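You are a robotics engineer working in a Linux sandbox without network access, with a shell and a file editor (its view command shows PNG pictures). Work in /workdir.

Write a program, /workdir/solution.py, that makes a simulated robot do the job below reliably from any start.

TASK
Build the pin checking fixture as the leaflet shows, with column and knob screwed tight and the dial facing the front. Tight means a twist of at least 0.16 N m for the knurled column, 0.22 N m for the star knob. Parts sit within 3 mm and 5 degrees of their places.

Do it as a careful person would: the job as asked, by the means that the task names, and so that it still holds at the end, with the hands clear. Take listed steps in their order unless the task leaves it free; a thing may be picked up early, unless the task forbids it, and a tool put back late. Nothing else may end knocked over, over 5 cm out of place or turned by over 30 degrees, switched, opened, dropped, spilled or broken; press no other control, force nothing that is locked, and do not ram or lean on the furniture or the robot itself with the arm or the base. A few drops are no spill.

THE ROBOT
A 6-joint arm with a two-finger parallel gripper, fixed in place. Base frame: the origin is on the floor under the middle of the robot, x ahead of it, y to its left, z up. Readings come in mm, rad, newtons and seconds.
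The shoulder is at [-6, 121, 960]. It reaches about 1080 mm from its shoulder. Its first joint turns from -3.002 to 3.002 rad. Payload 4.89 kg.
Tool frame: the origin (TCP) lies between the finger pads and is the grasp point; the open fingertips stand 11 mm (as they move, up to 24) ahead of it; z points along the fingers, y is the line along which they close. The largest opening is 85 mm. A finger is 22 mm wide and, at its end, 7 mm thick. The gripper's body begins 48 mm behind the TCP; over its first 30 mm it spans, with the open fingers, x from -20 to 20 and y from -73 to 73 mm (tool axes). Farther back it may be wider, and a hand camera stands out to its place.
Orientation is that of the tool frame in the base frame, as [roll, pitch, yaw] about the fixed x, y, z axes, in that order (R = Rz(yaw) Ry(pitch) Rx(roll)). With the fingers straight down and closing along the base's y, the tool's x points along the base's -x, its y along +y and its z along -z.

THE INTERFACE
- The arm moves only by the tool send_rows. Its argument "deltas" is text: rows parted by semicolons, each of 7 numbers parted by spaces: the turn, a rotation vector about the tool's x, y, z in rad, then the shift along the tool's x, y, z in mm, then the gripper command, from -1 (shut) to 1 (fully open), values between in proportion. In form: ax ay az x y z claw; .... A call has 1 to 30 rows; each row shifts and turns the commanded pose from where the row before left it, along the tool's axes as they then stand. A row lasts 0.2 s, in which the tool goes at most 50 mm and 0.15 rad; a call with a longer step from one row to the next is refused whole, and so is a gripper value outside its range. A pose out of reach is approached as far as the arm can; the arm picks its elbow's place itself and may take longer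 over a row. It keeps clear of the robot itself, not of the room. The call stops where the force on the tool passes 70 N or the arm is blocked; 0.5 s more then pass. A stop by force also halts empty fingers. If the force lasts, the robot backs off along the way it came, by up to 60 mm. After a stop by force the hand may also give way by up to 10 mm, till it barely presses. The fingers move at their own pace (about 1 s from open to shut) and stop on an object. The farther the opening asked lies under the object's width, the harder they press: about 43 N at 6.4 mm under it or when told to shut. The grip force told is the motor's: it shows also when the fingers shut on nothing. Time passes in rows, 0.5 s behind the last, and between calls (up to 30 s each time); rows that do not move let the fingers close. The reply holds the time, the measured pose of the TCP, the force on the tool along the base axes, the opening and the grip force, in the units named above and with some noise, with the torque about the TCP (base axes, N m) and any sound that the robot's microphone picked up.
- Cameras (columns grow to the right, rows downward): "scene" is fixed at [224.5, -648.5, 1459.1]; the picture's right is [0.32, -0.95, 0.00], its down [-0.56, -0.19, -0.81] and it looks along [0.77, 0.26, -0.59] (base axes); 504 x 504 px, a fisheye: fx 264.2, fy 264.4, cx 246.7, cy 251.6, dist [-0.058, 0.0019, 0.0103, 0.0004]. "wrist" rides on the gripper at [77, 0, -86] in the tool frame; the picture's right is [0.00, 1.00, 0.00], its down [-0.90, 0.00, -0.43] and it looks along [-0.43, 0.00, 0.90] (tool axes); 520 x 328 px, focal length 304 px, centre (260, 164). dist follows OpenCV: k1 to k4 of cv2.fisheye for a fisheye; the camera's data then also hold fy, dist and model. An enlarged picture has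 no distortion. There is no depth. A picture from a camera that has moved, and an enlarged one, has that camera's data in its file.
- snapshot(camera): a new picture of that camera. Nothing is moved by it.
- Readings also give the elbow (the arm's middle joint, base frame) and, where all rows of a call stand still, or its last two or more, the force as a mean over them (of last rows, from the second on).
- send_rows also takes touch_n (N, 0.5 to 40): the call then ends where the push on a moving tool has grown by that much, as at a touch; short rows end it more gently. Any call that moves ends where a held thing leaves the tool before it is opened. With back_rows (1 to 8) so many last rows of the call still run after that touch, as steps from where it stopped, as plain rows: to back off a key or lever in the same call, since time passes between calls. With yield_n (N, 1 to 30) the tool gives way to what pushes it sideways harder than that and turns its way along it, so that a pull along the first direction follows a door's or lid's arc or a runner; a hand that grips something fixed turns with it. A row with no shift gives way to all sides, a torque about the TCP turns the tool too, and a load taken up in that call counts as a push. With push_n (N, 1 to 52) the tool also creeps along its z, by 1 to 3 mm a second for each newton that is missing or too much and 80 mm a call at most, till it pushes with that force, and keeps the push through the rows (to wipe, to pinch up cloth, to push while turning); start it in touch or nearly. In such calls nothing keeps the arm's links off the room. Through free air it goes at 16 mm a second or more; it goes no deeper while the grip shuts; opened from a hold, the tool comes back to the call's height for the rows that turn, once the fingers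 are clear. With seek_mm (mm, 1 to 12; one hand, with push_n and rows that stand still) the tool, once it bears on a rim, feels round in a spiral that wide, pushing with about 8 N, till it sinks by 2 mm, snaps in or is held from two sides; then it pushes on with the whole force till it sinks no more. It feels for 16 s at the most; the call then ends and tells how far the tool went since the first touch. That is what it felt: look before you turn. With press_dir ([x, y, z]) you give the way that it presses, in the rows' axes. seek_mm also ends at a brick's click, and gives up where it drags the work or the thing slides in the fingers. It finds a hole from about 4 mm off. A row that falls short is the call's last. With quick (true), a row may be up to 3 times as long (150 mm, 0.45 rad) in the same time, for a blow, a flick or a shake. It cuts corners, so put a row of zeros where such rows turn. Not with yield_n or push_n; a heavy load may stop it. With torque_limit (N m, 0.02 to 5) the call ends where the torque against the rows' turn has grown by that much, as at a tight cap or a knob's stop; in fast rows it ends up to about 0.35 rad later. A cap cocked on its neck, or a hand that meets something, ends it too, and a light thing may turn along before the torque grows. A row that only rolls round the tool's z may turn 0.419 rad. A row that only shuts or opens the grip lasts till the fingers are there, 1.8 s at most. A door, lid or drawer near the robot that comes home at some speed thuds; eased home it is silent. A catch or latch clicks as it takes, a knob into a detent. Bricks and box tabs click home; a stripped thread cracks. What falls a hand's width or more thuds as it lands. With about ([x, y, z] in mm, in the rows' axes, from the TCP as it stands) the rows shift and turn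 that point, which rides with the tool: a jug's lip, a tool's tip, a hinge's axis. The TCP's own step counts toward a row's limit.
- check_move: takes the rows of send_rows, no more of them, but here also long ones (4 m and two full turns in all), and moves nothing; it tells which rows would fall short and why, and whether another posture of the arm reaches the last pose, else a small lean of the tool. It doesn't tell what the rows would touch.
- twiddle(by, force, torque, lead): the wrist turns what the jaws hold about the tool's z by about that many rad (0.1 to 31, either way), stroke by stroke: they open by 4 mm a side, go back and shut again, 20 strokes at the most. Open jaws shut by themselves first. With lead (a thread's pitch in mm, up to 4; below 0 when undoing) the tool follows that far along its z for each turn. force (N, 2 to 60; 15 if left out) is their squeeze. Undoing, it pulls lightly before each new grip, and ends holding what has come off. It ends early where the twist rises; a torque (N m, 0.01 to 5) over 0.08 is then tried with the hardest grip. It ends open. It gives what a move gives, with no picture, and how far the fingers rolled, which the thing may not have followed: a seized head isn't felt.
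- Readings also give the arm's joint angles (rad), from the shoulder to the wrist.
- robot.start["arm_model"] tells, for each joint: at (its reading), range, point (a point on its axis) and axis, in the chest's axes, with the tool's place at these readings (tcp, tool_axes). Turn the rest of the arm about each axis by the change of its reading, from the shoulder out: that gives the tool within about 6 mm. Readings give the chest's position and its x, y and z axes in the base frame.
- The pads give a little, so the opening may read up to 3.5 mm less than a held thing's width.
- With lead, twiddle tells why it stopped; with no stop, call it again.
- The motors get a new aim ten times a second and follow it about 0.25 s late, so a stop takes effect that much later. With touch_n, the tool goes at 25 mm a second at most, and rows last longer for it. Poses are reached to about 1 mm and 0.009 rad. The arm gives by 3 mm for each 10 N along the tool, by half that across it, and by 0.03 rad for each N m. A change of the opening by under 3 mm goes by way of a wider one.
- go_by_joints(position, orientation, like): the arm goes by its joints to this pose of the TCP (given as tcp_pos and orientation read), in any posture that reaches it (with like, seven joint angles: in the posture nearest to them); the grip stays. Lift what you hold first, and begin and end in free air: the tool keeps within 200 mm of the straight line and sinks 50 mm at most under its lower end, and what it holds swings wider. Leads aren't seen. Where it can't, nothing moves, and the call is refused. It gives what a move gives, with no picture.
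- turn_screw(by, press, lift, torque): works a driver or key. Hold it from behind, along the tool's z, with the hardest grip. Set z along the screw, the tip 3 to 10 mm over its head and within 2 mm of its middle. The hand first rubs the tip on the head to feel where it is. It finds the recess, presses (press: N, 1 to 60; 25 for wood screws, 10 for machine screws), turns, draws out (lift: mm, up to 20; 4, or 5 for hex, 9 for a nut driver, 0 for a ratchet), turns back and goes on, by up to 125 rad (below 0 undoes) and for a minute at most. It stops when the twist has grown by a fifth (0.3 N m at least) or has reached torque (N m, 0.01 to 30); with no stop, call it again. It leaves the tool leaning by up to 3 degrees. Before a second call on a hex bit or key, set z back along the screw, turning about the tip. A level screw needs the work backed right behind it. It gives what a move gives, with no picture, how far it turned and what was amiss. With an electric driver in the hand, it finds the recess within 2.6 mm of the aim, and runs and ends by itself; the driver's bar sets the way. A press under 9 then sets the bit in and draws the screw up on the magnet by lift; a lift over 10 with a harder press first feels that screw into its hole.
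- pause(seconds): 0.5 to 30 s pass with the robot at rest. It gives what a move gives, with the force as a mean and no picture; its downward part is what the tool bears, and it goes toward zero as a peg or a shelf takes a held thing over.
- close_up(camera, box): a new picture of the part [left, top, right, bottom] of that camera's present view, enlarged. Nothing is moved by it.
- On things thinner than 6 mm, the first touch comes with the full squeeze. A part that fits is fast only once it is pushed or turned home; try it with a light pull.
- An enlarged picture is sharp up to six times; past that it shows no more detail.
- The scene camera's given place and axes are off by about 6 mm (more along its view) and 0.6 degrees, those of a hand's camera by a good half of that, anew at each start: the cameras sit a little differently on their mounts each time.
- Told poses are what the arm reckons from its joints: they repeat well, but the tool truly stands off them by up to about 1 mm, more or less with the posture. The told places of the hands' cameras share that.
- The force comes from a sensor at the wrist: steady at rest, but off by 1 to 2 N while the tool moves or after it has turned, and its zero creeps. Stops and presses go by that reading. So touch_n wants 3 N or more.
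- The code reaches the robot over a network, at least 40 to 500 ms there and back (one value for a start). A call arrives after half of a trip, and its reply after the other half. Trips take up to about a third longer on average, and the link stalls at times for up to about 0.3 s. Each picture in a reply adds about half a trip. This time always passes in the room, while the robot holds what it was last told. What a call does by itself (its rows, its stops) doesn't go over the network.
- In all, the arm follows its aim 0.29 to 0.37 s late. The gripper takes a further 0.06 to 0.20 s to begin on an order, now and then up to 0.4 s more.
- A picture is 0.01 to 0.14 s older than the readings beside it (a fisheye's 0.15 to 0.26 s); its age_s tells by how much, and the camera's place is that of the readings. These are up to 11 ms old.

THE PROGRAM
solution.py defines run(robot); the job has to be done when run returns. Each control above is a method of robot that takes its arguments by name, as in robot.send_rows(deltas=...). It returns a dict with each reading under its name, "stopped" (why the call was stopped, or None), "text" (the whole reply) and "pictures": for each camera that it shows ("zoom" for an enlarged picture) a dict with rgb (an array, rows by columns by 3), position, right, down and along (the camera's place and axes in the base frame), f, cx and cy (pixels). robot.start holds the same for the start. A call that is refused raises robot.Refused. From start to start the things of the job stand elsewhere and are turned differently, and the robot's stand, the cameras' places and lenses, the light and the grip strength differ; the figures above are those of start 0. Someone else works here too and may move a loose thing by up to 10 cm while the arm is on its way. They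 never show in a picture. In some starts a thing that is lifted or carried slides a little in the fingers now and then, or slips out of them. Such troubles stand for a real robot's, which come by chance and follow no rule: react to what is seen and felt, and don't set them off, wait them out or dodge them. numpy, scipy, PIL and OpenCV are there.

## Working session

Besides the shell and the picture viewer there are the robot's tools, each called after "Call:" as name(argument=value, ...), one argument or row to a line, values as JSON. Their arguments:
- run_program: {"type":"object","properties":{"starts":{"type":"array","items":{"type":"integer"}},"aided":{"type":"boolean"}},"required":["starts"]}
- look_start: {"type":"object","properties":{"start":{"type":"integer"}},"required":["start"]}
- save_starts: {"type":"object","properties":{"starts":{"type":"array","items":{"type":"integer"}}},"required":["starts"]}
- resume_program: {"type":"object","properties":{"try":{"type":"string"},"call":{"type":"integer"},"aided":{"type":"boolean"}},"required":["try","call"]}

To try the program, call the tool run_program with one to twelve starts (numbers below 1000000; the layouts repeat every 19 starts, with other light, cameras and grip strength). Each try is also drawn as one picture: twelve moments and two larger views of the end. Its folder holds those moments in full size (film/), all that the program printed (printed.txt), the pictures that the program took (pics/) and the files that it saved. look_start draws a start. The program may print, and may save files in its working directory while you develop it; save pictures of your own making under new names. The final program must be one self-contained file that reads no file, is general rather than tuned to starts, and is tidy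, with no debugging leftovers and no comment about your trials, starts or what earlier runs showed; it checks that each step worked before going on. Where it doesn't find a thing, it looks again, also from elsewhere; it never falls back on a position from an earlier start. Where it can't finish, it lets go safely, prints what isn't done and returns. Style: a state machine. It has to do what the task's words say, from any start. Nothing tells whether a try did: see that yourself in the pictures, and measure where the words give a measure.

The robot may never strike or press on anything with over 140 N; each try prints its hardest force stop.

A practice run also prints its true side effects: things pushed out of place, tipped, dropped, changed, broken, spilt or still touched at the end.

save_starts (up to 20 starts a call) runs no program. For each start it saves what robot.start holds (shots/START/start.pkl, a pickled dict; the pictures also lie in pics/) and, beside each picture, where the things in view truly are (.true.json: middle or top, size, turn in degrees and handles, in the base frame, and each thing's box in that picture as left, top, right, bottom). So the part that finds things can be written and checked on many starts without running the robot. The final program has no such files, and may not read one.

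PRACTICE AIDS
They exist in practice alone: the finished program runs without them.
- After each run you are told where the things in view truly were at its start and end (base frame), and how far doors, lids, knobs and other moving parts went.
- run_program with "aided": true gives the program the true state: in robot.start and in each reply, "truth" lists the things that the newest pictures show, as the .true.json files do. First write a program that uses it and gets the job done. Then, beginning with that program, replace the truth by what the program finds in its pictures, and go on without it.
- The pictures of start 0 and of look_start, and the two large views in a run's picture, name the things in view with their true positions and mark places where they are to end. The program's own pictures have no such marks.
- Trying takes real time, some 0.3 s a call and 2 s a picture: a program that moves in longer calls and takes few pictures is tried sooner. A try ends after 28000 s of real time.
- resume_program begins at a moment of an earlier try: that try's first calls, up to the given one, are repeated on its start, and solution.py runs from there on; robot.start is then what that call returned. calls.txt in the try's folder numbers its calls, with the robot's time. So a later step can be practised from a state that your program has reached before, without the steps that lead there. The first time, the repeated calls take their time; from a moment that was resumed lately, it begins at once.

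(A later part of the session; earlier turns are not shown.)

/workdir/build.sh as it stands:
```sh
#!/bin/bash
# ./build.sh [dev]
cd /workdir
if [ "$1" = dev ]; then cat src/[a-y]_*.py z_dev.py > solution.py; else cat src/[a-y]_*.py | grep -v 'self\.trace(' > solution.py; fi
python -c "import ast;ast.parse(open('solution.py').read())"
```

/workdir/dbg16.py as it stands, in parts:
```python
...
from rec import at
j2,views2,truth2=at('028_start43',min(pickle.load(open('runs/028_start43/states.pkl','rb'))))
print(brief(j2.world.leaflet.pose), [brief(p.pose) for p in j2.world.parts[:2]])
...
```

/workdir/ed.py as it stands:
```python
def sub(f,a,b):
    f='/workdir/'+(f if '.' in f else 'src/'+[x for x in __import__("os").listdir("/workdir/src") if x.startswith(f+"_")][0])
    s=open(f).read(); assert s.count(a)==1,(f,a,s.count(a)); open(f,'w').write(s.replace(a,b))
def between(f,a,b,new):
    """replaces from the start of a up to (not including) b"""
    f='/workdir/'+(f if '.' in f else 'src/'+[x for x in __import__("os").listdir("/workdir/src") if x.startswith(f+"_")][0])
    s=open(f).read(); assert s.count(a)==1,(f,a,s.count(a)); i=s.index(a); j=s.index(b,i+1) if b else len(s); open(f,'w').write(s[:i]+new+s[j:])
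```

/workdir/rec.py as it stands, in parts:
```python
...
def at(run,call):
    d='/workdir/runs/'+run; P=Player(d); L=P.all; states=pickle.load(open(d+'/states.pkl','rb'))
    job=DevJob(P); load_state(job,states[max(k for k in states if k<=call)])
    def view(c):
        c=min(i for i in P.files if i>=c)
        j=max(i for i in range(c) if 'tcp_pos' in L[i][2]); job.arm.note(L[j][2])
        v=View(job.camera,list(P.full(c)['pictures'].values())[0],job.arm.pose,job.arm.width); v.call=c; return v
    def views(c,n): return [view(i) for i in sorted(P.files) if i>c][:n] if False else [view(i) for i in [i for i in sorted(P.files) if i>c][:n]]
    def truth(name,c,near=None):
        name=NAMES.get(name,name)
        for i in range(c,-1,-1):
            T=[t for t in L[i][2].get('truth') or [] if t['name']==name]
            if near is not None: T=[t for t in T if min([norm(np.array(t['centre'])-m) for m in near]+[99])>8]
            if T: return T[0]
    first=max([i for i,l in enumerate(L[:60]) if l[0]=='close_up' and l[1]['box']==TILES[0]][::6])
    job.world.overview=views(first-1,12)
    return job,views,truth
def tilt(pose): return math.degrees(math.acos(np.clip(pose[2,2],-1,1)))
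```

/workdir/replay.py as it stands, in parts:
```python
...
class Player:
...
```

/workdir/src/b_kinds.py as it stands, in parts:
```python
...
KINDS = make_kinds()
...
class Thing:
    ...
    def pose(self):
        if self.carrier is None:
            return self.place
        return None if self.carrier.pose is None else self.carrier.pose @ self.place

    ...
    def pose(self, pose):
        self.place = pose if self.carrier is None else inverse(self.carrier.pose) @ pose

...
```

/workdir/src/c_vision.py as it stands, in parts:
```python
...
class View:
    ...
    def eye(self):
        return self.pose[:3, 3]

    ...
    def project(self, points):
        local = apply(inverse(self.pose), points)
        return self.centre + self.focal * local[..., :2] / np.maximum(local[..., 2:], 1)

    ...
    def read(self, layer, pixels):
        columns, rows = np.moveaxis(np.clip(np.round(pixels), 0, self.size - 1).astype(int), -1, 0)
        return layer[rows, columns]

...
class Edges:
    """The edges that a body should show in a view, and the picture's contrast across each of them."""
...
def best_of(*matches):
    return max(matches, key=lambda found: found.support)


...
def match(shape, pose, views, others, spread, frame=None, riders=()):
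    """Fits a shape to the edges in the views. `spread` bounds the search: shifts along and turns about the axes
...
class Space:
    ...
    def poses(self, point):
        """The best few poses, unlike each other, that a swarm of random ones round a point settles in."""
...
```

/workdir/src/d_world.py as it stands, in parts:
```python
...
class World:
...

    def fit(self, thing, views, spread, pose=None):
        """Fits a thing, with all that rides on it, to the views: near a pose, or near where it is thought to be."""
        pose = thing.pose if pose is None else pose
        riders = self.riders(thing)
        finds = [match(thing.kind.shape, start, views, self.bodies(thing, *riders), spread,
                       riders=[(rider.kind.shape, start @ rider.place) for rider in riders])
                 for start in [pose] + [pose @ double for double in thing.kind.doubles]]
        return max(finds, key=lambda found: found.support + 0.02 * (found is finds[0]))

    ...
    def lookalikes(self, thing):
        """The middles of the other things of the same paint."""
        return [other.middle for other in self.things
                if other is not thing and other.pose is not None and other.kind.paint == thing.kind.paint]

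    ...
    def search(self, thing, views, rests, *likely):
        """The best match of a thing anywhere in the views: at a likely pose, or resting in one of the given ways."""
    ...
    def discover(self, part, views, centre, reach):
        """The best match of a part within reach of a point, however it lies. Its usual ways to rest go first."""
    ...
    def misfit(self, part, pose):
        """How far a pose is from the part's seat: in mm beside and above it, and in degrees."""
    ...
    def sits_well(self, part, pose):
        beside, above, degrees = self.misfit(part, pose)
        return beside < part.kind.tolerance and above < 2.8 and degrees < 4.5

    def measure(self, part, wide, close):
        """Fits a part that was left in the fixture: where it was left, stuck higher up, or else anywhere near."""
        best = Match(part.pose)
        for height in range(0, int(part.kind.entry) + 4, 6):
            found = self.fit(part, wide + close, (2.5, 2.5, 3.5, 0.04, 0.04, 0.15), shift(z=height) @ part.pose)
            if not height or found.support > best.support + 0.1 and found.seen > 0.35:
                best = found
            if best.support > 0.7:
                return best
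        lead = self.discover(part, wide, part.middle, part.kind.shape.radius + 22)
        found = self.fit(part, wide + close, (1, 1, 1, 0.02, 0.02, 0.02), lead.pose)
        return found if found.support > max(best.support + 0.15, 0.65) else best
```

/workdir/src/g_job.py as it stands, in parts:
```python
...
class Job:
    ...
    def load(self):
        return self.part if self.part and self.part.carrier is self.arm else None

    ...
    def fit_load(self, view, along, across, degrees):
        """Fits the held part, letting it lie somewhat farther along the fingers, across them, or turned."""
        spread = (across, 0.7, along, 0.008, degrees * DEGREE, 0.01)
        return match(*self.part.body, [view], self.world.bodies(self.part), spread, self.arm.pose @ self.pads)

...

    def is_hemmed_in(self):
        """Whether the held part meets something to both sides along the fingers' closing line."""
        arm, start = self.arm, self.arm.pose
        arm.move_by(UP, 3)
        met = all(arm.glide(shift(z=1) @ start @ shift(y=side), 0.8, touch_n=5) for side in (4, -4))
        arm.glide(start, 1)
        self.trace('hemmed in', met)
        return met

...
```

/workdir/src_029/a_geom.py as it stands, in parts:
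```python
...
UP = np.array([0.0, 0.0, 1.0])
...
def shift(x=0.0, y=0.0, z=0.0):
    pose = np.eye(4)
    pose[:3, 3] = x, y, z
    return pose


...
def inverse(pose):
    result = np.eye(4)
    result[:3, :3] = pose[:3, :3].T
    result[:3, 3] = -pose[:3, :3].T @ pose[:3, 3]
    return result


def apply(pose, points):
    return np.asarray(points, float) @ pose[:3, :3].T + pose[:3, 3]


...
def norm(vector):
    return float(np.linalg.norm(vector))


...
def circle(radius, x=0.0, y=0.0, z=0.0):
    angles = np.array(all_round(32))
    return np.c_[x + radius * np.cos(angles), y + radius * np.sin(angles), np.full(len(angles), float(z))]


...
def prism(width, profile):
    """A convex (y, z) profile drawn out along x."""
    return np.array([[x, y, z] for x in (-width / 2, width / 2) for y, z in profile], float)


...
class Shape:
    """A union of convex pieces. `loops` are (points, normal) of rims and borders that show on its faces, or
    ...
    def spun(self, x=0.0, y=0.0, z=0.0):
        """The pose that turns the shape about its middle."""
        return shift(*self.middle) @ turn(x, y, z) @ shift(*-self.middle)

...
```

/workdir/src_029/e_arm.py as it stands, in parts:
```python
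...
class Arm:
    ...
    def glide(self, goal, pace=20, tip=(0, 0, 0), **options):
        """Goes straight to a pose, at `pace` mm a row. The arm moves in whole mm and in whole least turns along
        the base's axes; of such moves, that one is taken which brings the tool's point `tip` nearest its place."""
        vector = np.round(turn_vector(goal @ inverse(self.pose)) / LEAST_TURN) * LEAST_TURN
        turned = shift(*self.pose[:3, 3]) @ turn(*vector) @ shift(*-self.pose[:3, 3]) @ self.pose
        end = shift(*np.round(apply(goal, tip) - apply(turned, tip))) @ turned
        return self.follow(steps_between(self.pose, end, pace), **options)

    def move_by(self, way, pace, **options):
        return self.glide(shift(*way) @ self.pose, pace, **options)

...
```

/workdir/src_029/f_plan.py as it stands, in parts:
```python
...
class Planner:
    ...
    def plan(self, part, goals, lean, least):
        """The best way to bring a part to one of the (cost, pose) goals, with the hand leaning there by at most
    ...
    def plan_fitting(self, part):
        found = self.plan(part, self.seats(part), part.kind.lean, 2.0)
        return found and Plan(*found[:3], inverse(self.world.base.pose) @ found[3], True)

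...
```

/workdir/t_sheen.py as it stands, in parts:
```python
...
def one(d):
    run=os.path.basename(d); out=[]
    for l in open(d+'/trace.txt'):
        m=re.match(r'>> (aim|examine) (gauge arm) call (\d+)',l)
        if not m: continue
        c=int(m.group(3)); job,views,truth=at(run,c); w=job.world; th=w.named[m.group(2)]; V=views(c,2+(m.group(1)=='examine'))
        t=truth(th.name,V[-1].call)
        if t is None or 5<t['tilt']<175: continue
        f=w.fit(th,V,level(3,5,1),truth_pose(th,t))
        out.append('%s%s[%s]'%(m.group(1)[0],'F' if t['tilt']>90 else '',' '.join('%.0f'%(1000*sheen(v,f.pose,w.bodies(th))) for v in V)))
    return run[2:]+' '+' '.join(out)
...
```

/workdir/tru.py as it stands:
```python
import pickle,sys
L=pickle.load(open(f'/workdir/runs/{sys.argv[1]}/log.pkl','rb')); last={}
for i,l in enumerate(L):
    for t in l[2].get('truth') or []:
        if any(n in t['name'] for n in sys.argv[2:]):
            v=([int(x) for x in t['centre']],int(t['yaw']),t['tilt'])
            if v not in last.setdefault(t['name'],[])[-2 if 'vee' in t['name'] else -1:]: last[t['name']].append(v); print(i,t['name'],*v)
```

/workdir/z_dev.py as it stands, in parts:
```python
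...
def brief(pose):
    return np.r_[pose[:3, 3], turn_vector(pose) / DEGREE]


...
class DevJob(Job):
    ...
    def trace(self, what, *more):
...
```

```bash
cd /workdir; f() { awk "/$2/{p=1} p" runs/$1/trace.txt | head -$3 | cut -c1-150; }; f 032_start90 ">> verify reference" 60 | grep -v -E ">> (choose|lift|locate|release)|base s=|load s=" | head -32; python - <<'EOF'
import pickle
L=pickle.load(open('runs/032_start90/log.pkl','rb')); last=None
for i,l in enumerate(L):
    T=[(t['name'][:3],t['centre'],t['yaw'],t['tilt']) for t in l[2].get('truth') or [] if t['name'] in('vee block',) and abs(t['centre'][0]-630)<40 and abs(t['centre'][1]-225)<40 and t['centre'][2]<790]
    if len(T)==2 and T!=last: print(i,T); last=T
EOF
```

```text
>> verify reference pin call 214 t=367
   verify s=0.79 seen=1.00 [-0.36 -2.33  2.18 -0.32 -2.21 -5.48] reference pin misfit 2.3 mm 2.2 up 5.9 deg
reference pin: it sits 3.2 mm and 5.9 degrees off its place
   IN-HAND error (tool frame) [0.12 2.92 6.68] tilt 6.0
>> prepare reference pin call 222 t=374
   plan reference pin FIT w 12 open 28 lean pick 17 tips [ 2.3  0.  -4.8] goal [  0. -38.  51.   0.  90.   0.]
>> aim reference pin call 222 t=374
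   aim s=0.47 seen=1.00 [-4.05 -0.69 -0.94  0.    0.   -3.62]
>> examine reference pin call 226 t=384
   examine 0.77 [635. 225. 787.] tilt 88 TRUE d=0.4 tilt 86
>> prepare reference pin call 233 t=400
   plan reference pin MOVE w 12 open 28 lean pick 13 tips [-0.   1.3 -8.6] goal [ 590. -255.  746.  -85.  -35.   35.]
>> aim reference pin call 233 t=400
   aim s=0.83 seen=1.00 [ 0.14 -0.01 -0.    0.    0.    0.16]
>> grip reference pin call 237 t=435
   grip off [ 0.01 -0.06  0.84 -0.18 -0.21 -0.23] F [-0.99 -0.42  0.14] w 12.1  
>> set_down reference pin call 243 t=448
   set down off [-0.13 -0.36  1.15  0.01 -0.02 -0.16] F [ 0.3 -0.3  0.2] w 12.1 stopped in row 13: touch 
>> prepare reference pin call 253 t=470
   plan reference pin FIT w 12 open 28 lean pick 0 tips [-0.  5. -4.] goal [  0. -38.  51. -69.  69. -69.]
>> aim reference pin call 253 t=470
   aim s=0.85 seen=1.00 [-0.51 -0.13  0.55  0.    0.   -0.33]
>> grip reference pin call 257 t=477
   grip off [ 0.78 -0.37  0.76  0.02  0.15  0.16] F [ 0.13 -0.15  0.02] w 12.1  
>> carry reference pin call 263 t=489
>> seat reference pin call 268 t=497
   hover off [-0.93  0.04  5.81  0.01 -0.01  0.02] F [ 0.7 -1.  -1. ] w 12.1  
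   touch off [-0.53  0.04 -2.59  0.01 -0.01  0.02] F [-0.5  0.  -0.1] w 12.1  
>> verify reference pin call 276 t=511
   verify s=0.82 seen=1.00 [ 0.34 -0.25  0.86  0.11  0.05 -0.11] reference pin misfit 0.8 mm 0.9 up 0.1 deg
   IN-HAND error (tool frame) [0.22 0.65 2.13] tilt 0.1
>> prepare knurled column call 284 t=519
133 [('vee', [639.0, 209.0, 771.0], 112.0, 0), ('vee', [626.0, 240.0, 781.0], 111.0, 5)]
134 [('vee', [639.0, 209.0, 771.0], 112.0, 0), ('vee', [626.0, 241.0, 781.0], 111.0, 6)]
135 [('vee', [639.0, 209.0, 771.0], 112.0, 0), ('vee', [626.0, 240.0, 775.0], 111.0, 6)]
136 [('vee', [639.0, 209.0, 771.0], 112.0, 0), ('vee', [626.0, 240.0, 777.0], 111.0, 6)]
137 [('vee', [639.0, 209.0, 771.0], 112.0, 0), ('vee', [625.0, 240.0, 777.0], 111.0, 6)]
138 [('vee', [639.0, 209.0, 771.0], 112.0, 0), ('vee', [625.0, 240.0, 775.0], 111.0, 6)]
139 [('vee', [639.0, 209.0, 771.0], 112.0, 0), ('vee', [625.0, 240.0, 777.0], 111.0, 6)]
141 [('vee', [639.0, 209.0, 771.0], 112.0, 0), ('vee', [625.0, 240.0, 775.0], 111.0, 6)]
142 [('vee', [639.0, 209.0, 771.0], 112.0, 0), ('vee', [625.0, 240.0, 777.0], 111.0, 6)]
143 [('vee', [639.0, 209.0, 771.0], 112.0, 0), ('vee', [626.0, 240.0, 777.0], 112.0, 6)]
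144 [('vee', [639.0, 209.0, 771.0], 112.0, 0), ('vee', [626.0, 240.0, 775.0], 112.0, 6)]
146 [('vee', [639.0, 209.0, 771.0], 112.0, 0), ('vee', [626.0, 241.0, 777.0], 112.0, 7)]
147 [('vee', [639.0, 209.0, 771.0], 112.0, 0), ('vee', [626.0, 240.0, 776.0], 112.0, 7)]
148 [('vee', [639.0, 209.0, 771.0], 112.0, 0), ('vee', [626.0, 240.0, 775.0], 112.0, 6)]
149 [('vee', [639.0, 209.0, 771.0], 112.0, 0), ('vee', [627.0, 240.0, 774.0], 112.0, 10)]
241 [('vee', [639.0, 209.0, 771.0], 112.0, 0), ('vee', [627.0, 240.0, 771.0], 112.0, 0)]
```

```bash
cd /workdir; export OMP_NUM_THREADS=1; cat > /tmp/e4.py <<'EOF'
from ed import sub, between
between('d',"    def measure(self, part, wide, close):",None,'''    def measure(self, part, wide, close):
        """Fits a part that was left in the fixture: where it was left, cocked, stuck higher up, or anywhere near."""
        shape, spread = part.kind.shape, (2.5, 2.5, 3.5, 0.04, 0.04, 0.15)
        best = self.fit(part, wide + close, spread, margin=0.06)
        cocked = [shift(z=3) @ part.pose @ shape.spun(*axis * angle) for axis in np.eye(3)[:2] for angle in (-0.16, 0.16)]
        stuck = [shift(z=height) @ part.pose for height in range(6, int(part.kind.entry) + 4, 6)]
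        for starts, enough in ((cocked, 0.92), (stuck, 0.7)):
            for start in starts if best.support < enough else ():
                found = self.fit(part, wide + close, spread, start, margin=0.06)
                if found.support > best.support + 0.08 and found.seen > 0.35:
                    best = found
        if best.support > 0.7:
            return best
        lead = self.discover(part, wide, part.middle, shape.radius + 22)
        found = self.fit(part, wide + close, (1, 1, 1, 0.02, 0.02, 0.02), lead.pose)
        return found if found.support > max(best.support + 0.15, 0.65) else best
''')
sub('d','''    def fit(self, thing, views, spread, pose=None):
        """Fits a thing, with all that rides on it, to the views: near a pose, or near where it is thought to be."""''',
'''    def fit(self, thing, views, spread, pose=None, margin=0.02):
        """Fits a thing, with all that rides on it, to the views: near a pose, or near where it is thought to be.
        A pose in which it looks nearly the same is taken if that fits better by the margin."""''')
sub('d',"found.support + 0.02 * (found is finds[0])","found.support + margin * (found is finds[0])")
between('g',"    def is_hemmed_in(self):","        arm.glide(start, 1)",'''    def is_hemmed_in(self):
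        """Whether the held part meets something to both sides along the fingers' closing line; and for a vee block,
        which may have only one end in its pocket, also across that line."""
        arm, start = self.arm, self.arm.pose
        ways = [(0, 4), (0, -4)] + [(4, 0), (-4, 0)] * (self.part.kind is KINDS['vee'])
        arm.move_by(UP, 3)
        met = all(arm.glide(shift(z=1) @ start @ shift(*way), 0.8, touch_n=5) for way in ways)
''')
EOF
python /tmp/e4.py; ./build.sh dev; cat > t_ver.py <<'EOF'
"""python t_ver.py MAXSUPPORT [filter]: recorded verifications with the present measure(), against the truth"""
from rec import *
import re
from multiprocessing import Pool
def cases():
    for d in sorted(glob.glob('runs/0[234]*')):
        if d<'runs/028' or not os.path.exists(d+'/trace.txt') or d.startswith('runs/030'): continue
        lines=open(d+'/trace.txt').read().split('\n'); heads=[(i,int(re.search(r'call (\d+)',l).group(1))) for i,l in enumerate(lines) if l.startswith('>> ')]
        for i,l in enumerate(lines):
            m=re.match(r'   verify s=(\S+) .*\] (.*) misfit',l)
            if m and float(m.group(1))<float(sys.argv[1]) and all(a in d+m.group(2) for a in sys.argv[2:]) and not lines[i+1].startswith('   verify'):
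                nxt=[c for j,c in heads if j>i][0]
                yield os.path.basename(d),m.group(2),nxt,l[10:16]+l[l.index('misfit')+6:]
def one(case):
    run,name,c,l=case
    job,views,truth=at(run,c); w=job.world; th=w.named[name]
    P=sorted(i for i in Player('/workdir/runs/'+run).files if i<=c)[-4:]; V=views(P[0]-1,4)
    th.carrier=w.base; th.place=th.seat; t0=time.time()
    if th.kind.sides==6: return None
    m=w.measure(th,V[::2],V[1::2]); mis=w.misfit(th,m.pose)
    t=truth(name,c,w.lookalikes(th))
    if t is None: return None
    d=norm(apply(m.pose,th.kind.shape.middle)-np.array(t['centre'],float)); tl=tilt(m.pose); dt=abs(tl-t['tilt'])
    if th.kind.reversible: dt=min(dt,abs(180-tl-t['tilt']))
    bad=d>2 or dt>2.5 or not w.sits_well(th,m.pose)
    return '%s %s was %s | s=%.2f misfit %.1f %.1f %.1f | d=%.1f tilt %.0f/%d %.0fs%s'%(run,name,l,m.support,*mis,d,tl,t['tilt'],time.time()-t0,' !' if bad else '')
with Pool(2) as p: R=[r for r in p.map(one,list(cases()),1) if r]
print('\n'.join(r for r in R if r.endswith('!')),len(R),'cases; mean time',np.mean([float(re.search(r'(\d+)s',r.split('|')[-1]).group(1)) for r in R]))
EOF
timeout 570 python t_ver.py 0.92
```

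```text
028_start41 dial gauge was s=0.27 4.5 mm 4.1 up 0.9 deg | s=0.80 misfit 52.4 124.2 28.1 | d=128.7 tilt 28/90 24s !
028_start41 dial gauge was s=0.74 0.7 mm 0.5 up 74.5 deg | s=0.76 misfit 3.2 0.2 74.7 | d=1.9 tilt 5/0 23s !
028_start41 dial gauge was s=0.83 4.0 mm 1.0 up 0.6 deg | s=0.83 misfit 4.0 0.9 0.5 | d=0.8 tilt 1/0 2s !
029_start57 reference pin was s=0.51 1.8 mm 1.4 up 2.9 deg | s=0.82 misfit 18.9 1.2 5.4 | d=0.9 tilt 86/93 16s !
029_start57 reference pin was s=0.64 1.9 mm 1.7 up 3.7 deg | s=0.63 misfit 0.9 1.0 1.3 | d=18.0 tilt 89/90 18s !
032_start83 dial gauge was s=0.79 0.7 mm 0.4 up 59.5 deg | s=0.78 misfit 0.5 0.4 59.6 | d=0.7 tilt 0/0 26s !
032_start84 right vee block was s=0.76 0.2 mm 2.5 up 4.7 deg | s=0.91 misfit 0.4 3.6 9.4 | d=1.0 tilt 9/10 1s !
032_start90 left vee block was s=0.78 0.2 mm 4.8 up 0.7 deg | s=0.92 misfit 1.4 2.9 10.6 | d=0.4 tilt 11/11 1s !
032_start90 right vee block was s=0.77 1.9 mm 0.9 up 1.5 deg | s=0.88 misfit 0.4 2.6 9.9 | d=0.5 tilt 10/10 1s !
032_start90 reference pin was s=0.79 2.3 mm 2.2 up 5.9 deg | s=0.81 misfit 2.2 2.3 5.9 | d=0.6 tilt 87/86 2s ! 159 cases; mean time 1.6603773584905661
```

```bash
cd /workdir; f() { awk "/$2/{p=1} p" runs/$1/trace.txt | head -$3 | cut -c1-150; }; f 032_start90 ">> grip right vee" 9;  f 032_start84 ">> grip right vee" 22; python tru.py 032_start84 "vee block" | awk '$1>=149 && $1<=175' | tail -24
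```

```text
>> grip right vee block call 121 t=215
   grip off [-0.63  0.04 -0.18 -0.24 -0.06  0.1 ] F [-0.32 -0.29  0.04] w 12.1  
   load s=0.84 seen=0.56 [ 0.16  0.09 -0.02 -0.14  0.01  0.05]
>> lift right vee block call 126 t=225
>> carry right vee block call 127 t=227
   base s=0.94 seen=0.69 [597.9  210.43 739.98 111.53]
   load s=0.81 seen=0.55 [-0.48 -0.18  0.06 -0.01 -0.02 -0.04]
   load s=0.93 seen=0.53 [-1.86 -0.2   0.94  0.   -5.58  0.02]
   base s=0.95 seen=0.51 [597.93 210.28 739.84 111.65]
>> grip right vee block call 149 t=396
   grip off [ 0.49 -0.62  0.06  0.16  0.49  0.09] F [-0.49 -0.4   0.33] w 11.9  
   load s=0.89 seen=0.55 [-0.83  0.1   0.12  0.04  0.02  0.02]
>> lift right vee block call 154 t=406
>> carry right vee block call 155 t=410
   base s=0.98 seen=0.71 [455.11 458.75 739.87  23.82]
   load s=0.73 seen=0.56 [-0.32  0.17  0.07 -0.   -0.    0.03]
   load s=0.95 seen=0.53 [-2.2   0.14  0.91 -0.   -6.49  0.03]
   base s=0.98 seen=0.57 [455.16 458.69 739.75  23.87]
>> seat right vee block call 160 t=417
   hover off [ 0.38 -0.47  8.41 -0.19  0.15 -0.06] F [ 0.8  1.2 -0.8] w 11.9  
   touch off [ 0.38 -0.47  3.01 -0.19  0.15 -0.06] F [ 0.8  0.  -0.1] w 11.9 stopped in row 11: touch 
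   touch off [ 0.18  0.63  3.11 -0.19  0.15 -0.06] F [0.  0.1 0.2] w 11.9 stopped in row 5: touch 
   touch off [-0.42  0.63  3.11  0.14 -0.02  0.07] F [ 1.3 -0.1  0.6] w 11.9 stopped in row 7: touch 
   touch off [ 0.28 -0.37  2.81 -0.34  0.34  0.08] F [0.9 0.1 1.2] w 11.9 stopped in row 7: touch 
   load s=0.89 seen=0.42 [-0.02  0.23  0.   -0.1   0.01  0.05]
   load s=0.89 seen=0.43 [ 0.03  0.23 -0.02 -0.1   0.1   0.05]
>> release right vee block call 173 t=440
>> verify right vee block call 177 t=448
   base s=0.89 seen=0.91 [454.9  458.83 739.81  23.79]
   verify s=0.76 seen=0.89 [-0.01  0.85  2.53  4.65 -0.56 -0.07] right vee block misfit 0.2 mm 2.5 up 4.7 deg
right vee block: it sits 2.5 mm and 4.7 degrees off its place
153 vee block [423, 280, 753] -112 0
153 vee block [454, 417, 771] 24 0
155 vee block [423, 280, 779] -112 0
156 vee block [486, 431, 888] -156 1
156 vee block [454, 417, 771] 24 0
158 vee block [485, 432, 793] -156 0
161 vee block [485, 431, 782] -156 6
161 vee block [454, 417, 771] 24 0
162 vee block [485, 431, 780] -156 6
163 vee block [485, 431, 775] -156 6
163 vee block [454, 417, 771] 24 0
164 vee block [485, 431, 777] -156 6
165 vee block [485, 432, 776] -156 6
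165 vee block [454, 417, 771] 24 0
166 vee block [485, 432, 775] -156 6
167 vee block [485, 432, 777] -156 6
167 vee block [454, 417, 771] 24 0
169 vee block [484, 432, 775] -156 6
170 vee block [485, 432, 778] -156 6
170 vee block [454, 417, 771] 24 0
172 vee block [485, 431, 775] -156 6
174 vee block [485, 430, 774] -156 10
174 vee block [454, 417, 771] 24 0
```

```bash
cd /workdir; export OMP_NUM_THREADS=1; cat t_one.py | head -30; cat > t_load.py <<'EOF'
"""python t_load.py RUN name gripcall loadcall: in-hand fits drawn"""
from rec import *
def setup(run,name,c0):
    job,views,truth=at(run,c0); w=job.world; job.part=th=w.named[name]
    return job,views,truth,w,th
def draw(v,bodies,cols):
    im=np.clip(v.image,0,255).astype(np.uint8).copy(); im=(255*(im/255.)**0.6).astype(np.uint8)
    for b,c in zip(bodies,cols):
        for p in v.project(Edges(v,b,[],0).points): cv2.circle(im,tuple(np.round(p).astype(int)),1,c,-1)
    return im
if __name__=='__main__':
    run,name=sys.argv[1:3]; ims=[]
    job,views,truth,w,th=setup(run,name,int(sys.argv[3])); job.plan=job.planner.plan_fitting(th)
    for c in map(int,sys.argv[3:]):
        v=views(c-1,1)[0]; th.carrier=job.arm; th.place=inverse(job.plan.hold)
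        a=job.fit_load(v,0.3,3,0.5); b=best_of(*(job.fit_load(v,al,0.3,d) for al,d in ((5,3),(14,15),(4,30))))
        for f in (a,b): print(v.call,'%.2f'%f.support,brief(inverse(th.pose)@f.pose), truth(name,v.call,w.lookalikes(th)))
        ims.append(np.hstack([draw(v,[],[]),draw(v,[(th.kind.shape,a.pose),(th.kind.shape,b.pose)],[(0,255,0),(255,0,0)])]))
    cv2.imwrite('pics/d.png',np.vstack(ims)[...,::-1])
EOF
python t_load.py 032_start84 "right vee block" 153 158 | cut -c1-250
```

```text
"""python t_one.py RUN name call [examine]: discover with overlay -> pics/d.png"""
from rec import *
run,name,c=sys.argv[1],sys.argv[2],int(sys.argv[3]); ex=len(sys.argv)>4
job,views,truth=at(run,c); w=job.world; th=w.named[name]; V=views(c,3); th.false_leads=[]
t=truth(name,V[-1].call,w.lookalikes(th)); true=np.array(t['centre'],float); print(t)
centre=V[1].at_height(V[1].centre,true[2] if ex else BENCH+20); th.carrier=th.place=None
f=w.discover(th,V,centre,th.kind.shape.radius+22 if ex else 230); print(f.support,f.seen,brief(f.pose))
S=int(os.environ.get('S',3)); rows=[]
for p in (true,apply(f.pose,th.kind.shape.middle)):
    r=[]
    for v in V:
        px=v.project(p); M=np.array([[S,0,170-S*px[0]],[0,S,130-S*px[1]]]); im=cv2.warpAffine(v.image[:,:,::-1].clip(0,255).astype(np.uint8),M,(340,260),flags=cv2.INTER_CUBIC)
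        if p is not true:
            for q in v.project(Edges(v,(th.kind.shape,f.pose),w.bodies(th),0).points): cv2.circle(im,tuple((M@[*q,1]).round().astype(int)),1,(0,0,255),-1)
        r.append(im)
    rows.append(np.hstack(r))
cv2.imwrite(os.environ.get('O','pics/d.png'),np.vstack(rows))
154 0.76 [ 0.05 -0.25 -0.1   0.02  0.05 -0.01] {'name': 'vee block', 'centre': [423.0, 280.0, 753.0], 'size': [12.0, 36.0, 26.0], 'yaw': -112.0, 'tilt': 0, 'foot_top_z': [740.0, 766.0]}
154 0.97 [ 0.1  -2.01 -0.92 -5.99 -0.01 -0.05] {'name': 'vee block', 'centre': [423.0, 280.0, 753.0], 'size': [12.0, 36.0, 26.0], 'yaw': -112.0, 'tilt': 0, 'foot_top_z': [740.0, 766.0]}
159 0.89 [ 0.15 -0.6  -0.12  0.03  0.   -0.02] {'name': 'vee block', 'centre': [485.0, 432.0, 793.0], 'size': [12.0, 36.0, 26.0], 'yaw': -156.0, 'tilt': 0, 'foot_top_z': [780.0, 806.0]}
159 0.96 [ 0.13 -2.12 -0.96 -6.28 -0.03 -0.04] {'name': 'vee block', 'centre': [485.0, 432.0, 793.0], 'size': [12.0, 36.0, 26.0], 'yaw': -156.0, 'tilt': 0, 'foot_top_z': [780.0, 806.0]}
```

View /workdir/pics/d.png

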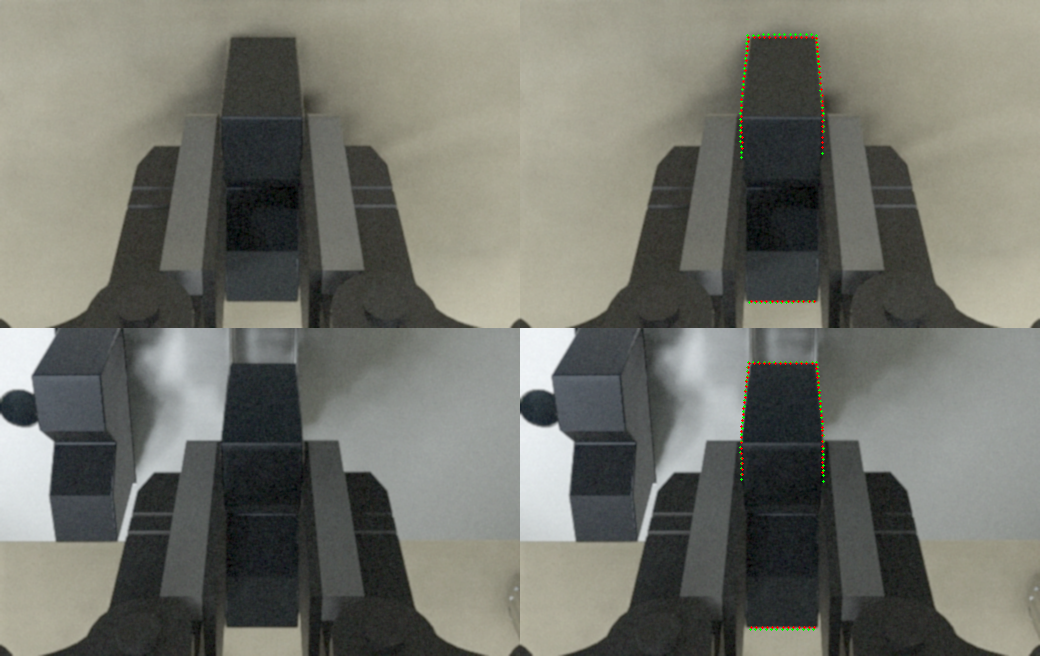

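```bash
cd /workdir; cat > t_slid.py <<'EOF'
import glob,re,pickle,os,sys
for d in sorted(glob.glob('runs/0[234]*')):
    if d<sys.argv[1] or not os.path.exists(d+'/trace.txt'): continue
    lines=open(d+'/trace.txt').read().split('\n'); L=None
    for i,l in enumerate(lines[:-1]):
        if l.startswith('>> '): head=l
        a,b=(re.match(r'   load s=(\S+) seen=\S+ \[(.*)\]',x) for x in lines[i:i+2])
        if a and b and float(b.group(1))>max(float(a.group(1))+.1,.45):
            v=[float(x) for x in b.group(2).split()]; m=re.match(r'>> (\w+) (.*) call (\d+)',head); c=int(m.group(3))
            if m.group(1)=='set_down' or abs(v[4])<1.0: continue
            L=L or pickle.load(open(d+'/log.pkl','rb')); name=re.sub('left |right ','',m.group(2))
            k=next(j for j in range(c+1,len(L)) if L[j][0]=='close_up')
            T=[t for j in (k-1,k) for t in L[j][2].get('truth') or [] if t['name']==name]; t=max(T,key=lambda t:t['centre'][2]) if T else {}
            print(d[5:],m.group(1),m.group(2),k,a.group(1),b.group(1),'x %.1f z %.1f rot %.1f'%(v[0],v[2],v[4]),'true tilt',t.get('tilt'))
EOF
python t_slid.py runs/028
```

```text
028_start39 carry reference pin 178 0.78 0.89 x -0.1 z 0.6 rot -1.5 true tilt 91
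028_start40 carry left vee block 82 0.78 0.98 x -1.6 z 1.0 rot -4.7 true tilt 0
028_start40 carry brass bush 543 0.70 1.00 x -4.0 z 1.4 rot -10.6 true tilt 6
028_start41 carry right vee block 78 0.80 0.98 x -1.2 z 0.7 rot -3.2 true tilt 0
028_start52 carry left vee block 47 0.69 0.88 x -2.1 z 0.7 rot -6.3 true tilt 0
028_start52 carry right vee block 81 0.76 0.92 x -2.1 z 0.8 rot -6.4 true tilt 1
029_start59 seat left vee block 55 0.80 0.93 x -1.2 z 1.0 rot -3.5 true tilt 0
029_start59 carry right vee block 82 0.84 0.95 x -1.2 z 1.0 rot -3.5 true tilt 0
029_start59 carry gauge arm 490 0.73 0.85 x 0.3 z -1.4 rot 2.0 true tilt 178
029_start60 carry left vee block 47 0.77 0.99 x -2.1 z 1.1 rot -6.3 true tilt 1
029_start66 carry right vee block 78 0.76 0.98 x -1.2 z 1.3 rot -3.1 true tilt 1
029_start71 carry right vee block 133 0.52 0.87 x -1.4 z 3.5 rot -4.0 true tilt 0
029_start72 carry right vee block 83 0.76 0.96 x -1.0 z 0.7 rot -2.5 true tilt 1
029_start73 carry right vee block 112 0.54 0.98 x -0.5 z 4.1 rot -1.4 true tilt 0
032_start77 carry right vee block 84 0.78 0.94 x -1.3 z 1.0 rot -3.7 true tilt 1
032_start78 carry dial gauge 440 0.80 0.95 x 0.0 z 1.0 rot 3.5 true tilt 5
032_start79 carry left vee block 47 0.54 0.99 x -0.5 z 4.3 rot -1.6 true tilt 1
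032_start80 carry left vee block 47 0.64 0.88 x -2.4 z 1.0 rot -7.1 true tilt 0
032_start80 seat dial gauge 452 0.79 0.94 x -0.0 z -1.1 rot -3.8 true tilt 3
032_start81 carry left vee block 47 0.70 0.82 x -1.7 z 0.8 rot -5.1 true tilt 0
032_start83 carry left vee block 47 0.69 0.91 x -1.4 z 0.5 rot -3.7 true tilt 1
032_start84 carry right vee block 159 0.73 0.95 x -2.2 z 0.9 rot -6.5 true tilt 0
032_start85 carry reference pin 141 0.59 0.85 x 0.0 z -2.4 rot 1.2 true tilt 91
032_start90 carry left vee block 47 0.75 0.98 x -1.4 z 1.3 rot -3.6 true tilt 0
032_start90 carry left vee block 100 0.73 0.92 x -1.2 z 0.6 rot -3.0 true tilt 1
032_start90 carry right vee block 131 0.81 0.93 x -1.9 z 0.9 rot -5.6 true tilt 1
```

```bash
cd /workdir; export OMP_NUM_THREADS=1; cat > t_vee2.py <<'EOF'
from rec import *
import re
from multiprocessing import Pool
def shape(c,h=26,l=18): return Shape([prism(12, [(0, 0), (s * (l-c), 0), (s*l,c), (s * l, h-c), (s*(l-c),h), (s * 7.2, h), (0, 18.8)]) for s in (-1, 1)])
VAR=[(0.01,26,18),(.3,26,18),(.5,26,18),(.7,26,18),(1,26,18)]
def one(d):
    run=os.path.basename(d); txt=open(d+'/trace.txt').read()
    m=re.search(r'FIT w 12 open 28 lean pick 0.*\n>> aim left vee.*\n.*\n>> grip left vee block call (\d+).*\n   grip off \[(.*?)\]',txt)
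    if not m: return None
    c=int(m.group(1)); job,views,truth=at(run,c); w=job.world; job.part=th=w.named['left vee block']; job.plan=job.planner.plan_fitting(th)
    v=views(c,1)[0]; th.carrier=job.arm; dz=float(m.group(2).split()[2]); out=[]
    for var in VAR:
        th.kind.shape=shape(*var); th.place=shift(z=dz)@inverse(job.plan.hold)
        a=job.fit_load(v,0.3,3,0.5); th.pose=a.pose
        b=best_of(*(job.fit_load(v,al,0.3,d) for al,d in ((5,3),(14,15),(4,30))))
        out.append([a.support,b.support,brief(inverse(job.arm.pose)@b.pose@inverse(th.pose)@job.arm.pose)[4],(inverse(job.arm.pose)@a.pose-inverse(job.plan.hold))[0,3]])
    return out
with Pool(2) as p: R=np.array([r for r in p.map(one,sorted(glob.glob('runs/02[89]*')+glob.glob('runs/032*'))) if r])
print(len(R)); 
for k,var in enumerate(VAR): print(var,'mean',R[:,k].mean(0),'sd',R[:,k].std(0),'false',(R[:,k,1]>R[:,k,0]+.1).sum())
EOF
timeout 570 python t_vee2.py
```

```text
34
(0.01, 26, 18) mean [ 0.91  0.95 -2.36 -0.46] sd [0.07 0.05 1.93 0.63] false 3
(0.3, 26, 18) mean [ 0.92  0.93 -0.45 -0.56] sd [0.06 0.06 0.81 0.56] false 1
(0.5, 26, 18) mean [ 0.91  0.91  0.   -0.59] sd [0.06 0.06 1.77 0.6 ] false 0
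(0.7, 26, 18) mean [ 0.84  0.87 -0.28 -0.68] sd [0.09 0.08 3.09 0.55] false 4
(1, 26, 18) mean [ 0.78  0.82 -2.36 -0.91] sd [0.05 0.05 3.96 0.61] false 7
```

```bash
cd /workdir; export OMP_NUM_THREADS=1; cat > /tmp/e5.py <<'EOF'
from ed import sub, between
sub('b',"""    vee = Shape([prism(12, [(0, 0), (s * 18, 0), (s * 18, 26), (s * 7.2, 26), (0, 18.8)]) for s in (-1, 1)])
""","""    half_vee = np.array([(0, 0), (17.6, 0), (18, 0.4), (18, 25.6), (17.6, 26), (7.2, 26), (0, 18.8)])
    vee = Shape([prism(12, half_vee * [side, 1]) for side in (-1, 1)])
""")
sub('c',"""    def lines(self, body):""",'''    def difference(self, shape, pose, other):
        """By how many mm, at the most, the edges of a shape appear apart in two poses."""
        edges = Edges(self, (shape, pose), [], 0)
        ways = self.project(apply(other @ inverse(pose), edges.points)) - self.project(edges.points)
        return abs((ways * edges.normals).sum(1)).max(initial=0) / edges.scale

    def lines(self, body):''')
sub('g',"""        if slid.support > max(still.support + 0.1, 0.45):
""","""        if slid.support > max(still.support + 0.1, 0.45) and view.difference(*self.part.body, slid.pose) > 0.9:
""")
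sub('g',"        self.trace('load', slid)\n","        self.trace('load', slid, 'diff %.1f' % view.difference(*self.part.body, slid.pose))\n")
EOF
python /tmp/e5.py; ./build.sh dev; python t_load.py 032_start84 "right vee block" 153 158 | cut -c1-60
```

```text
154 0.91 [ 0.04 -0.46 -0.01 -0.    0.05  0.  ] {'name': 'vee
154 0.90 [ 0.1  -0.65  0.06 -1.66  0.01 -0.04] {'name': 'vee
159 0.90 [ 0.17 -0.49 -0.02  0.   -0.02 -0.04] {'name': 'vee
159 0.93 [ 0.18 -1.14 -0.19 -3.34  0.   -0.04] {'name': 'vee
```

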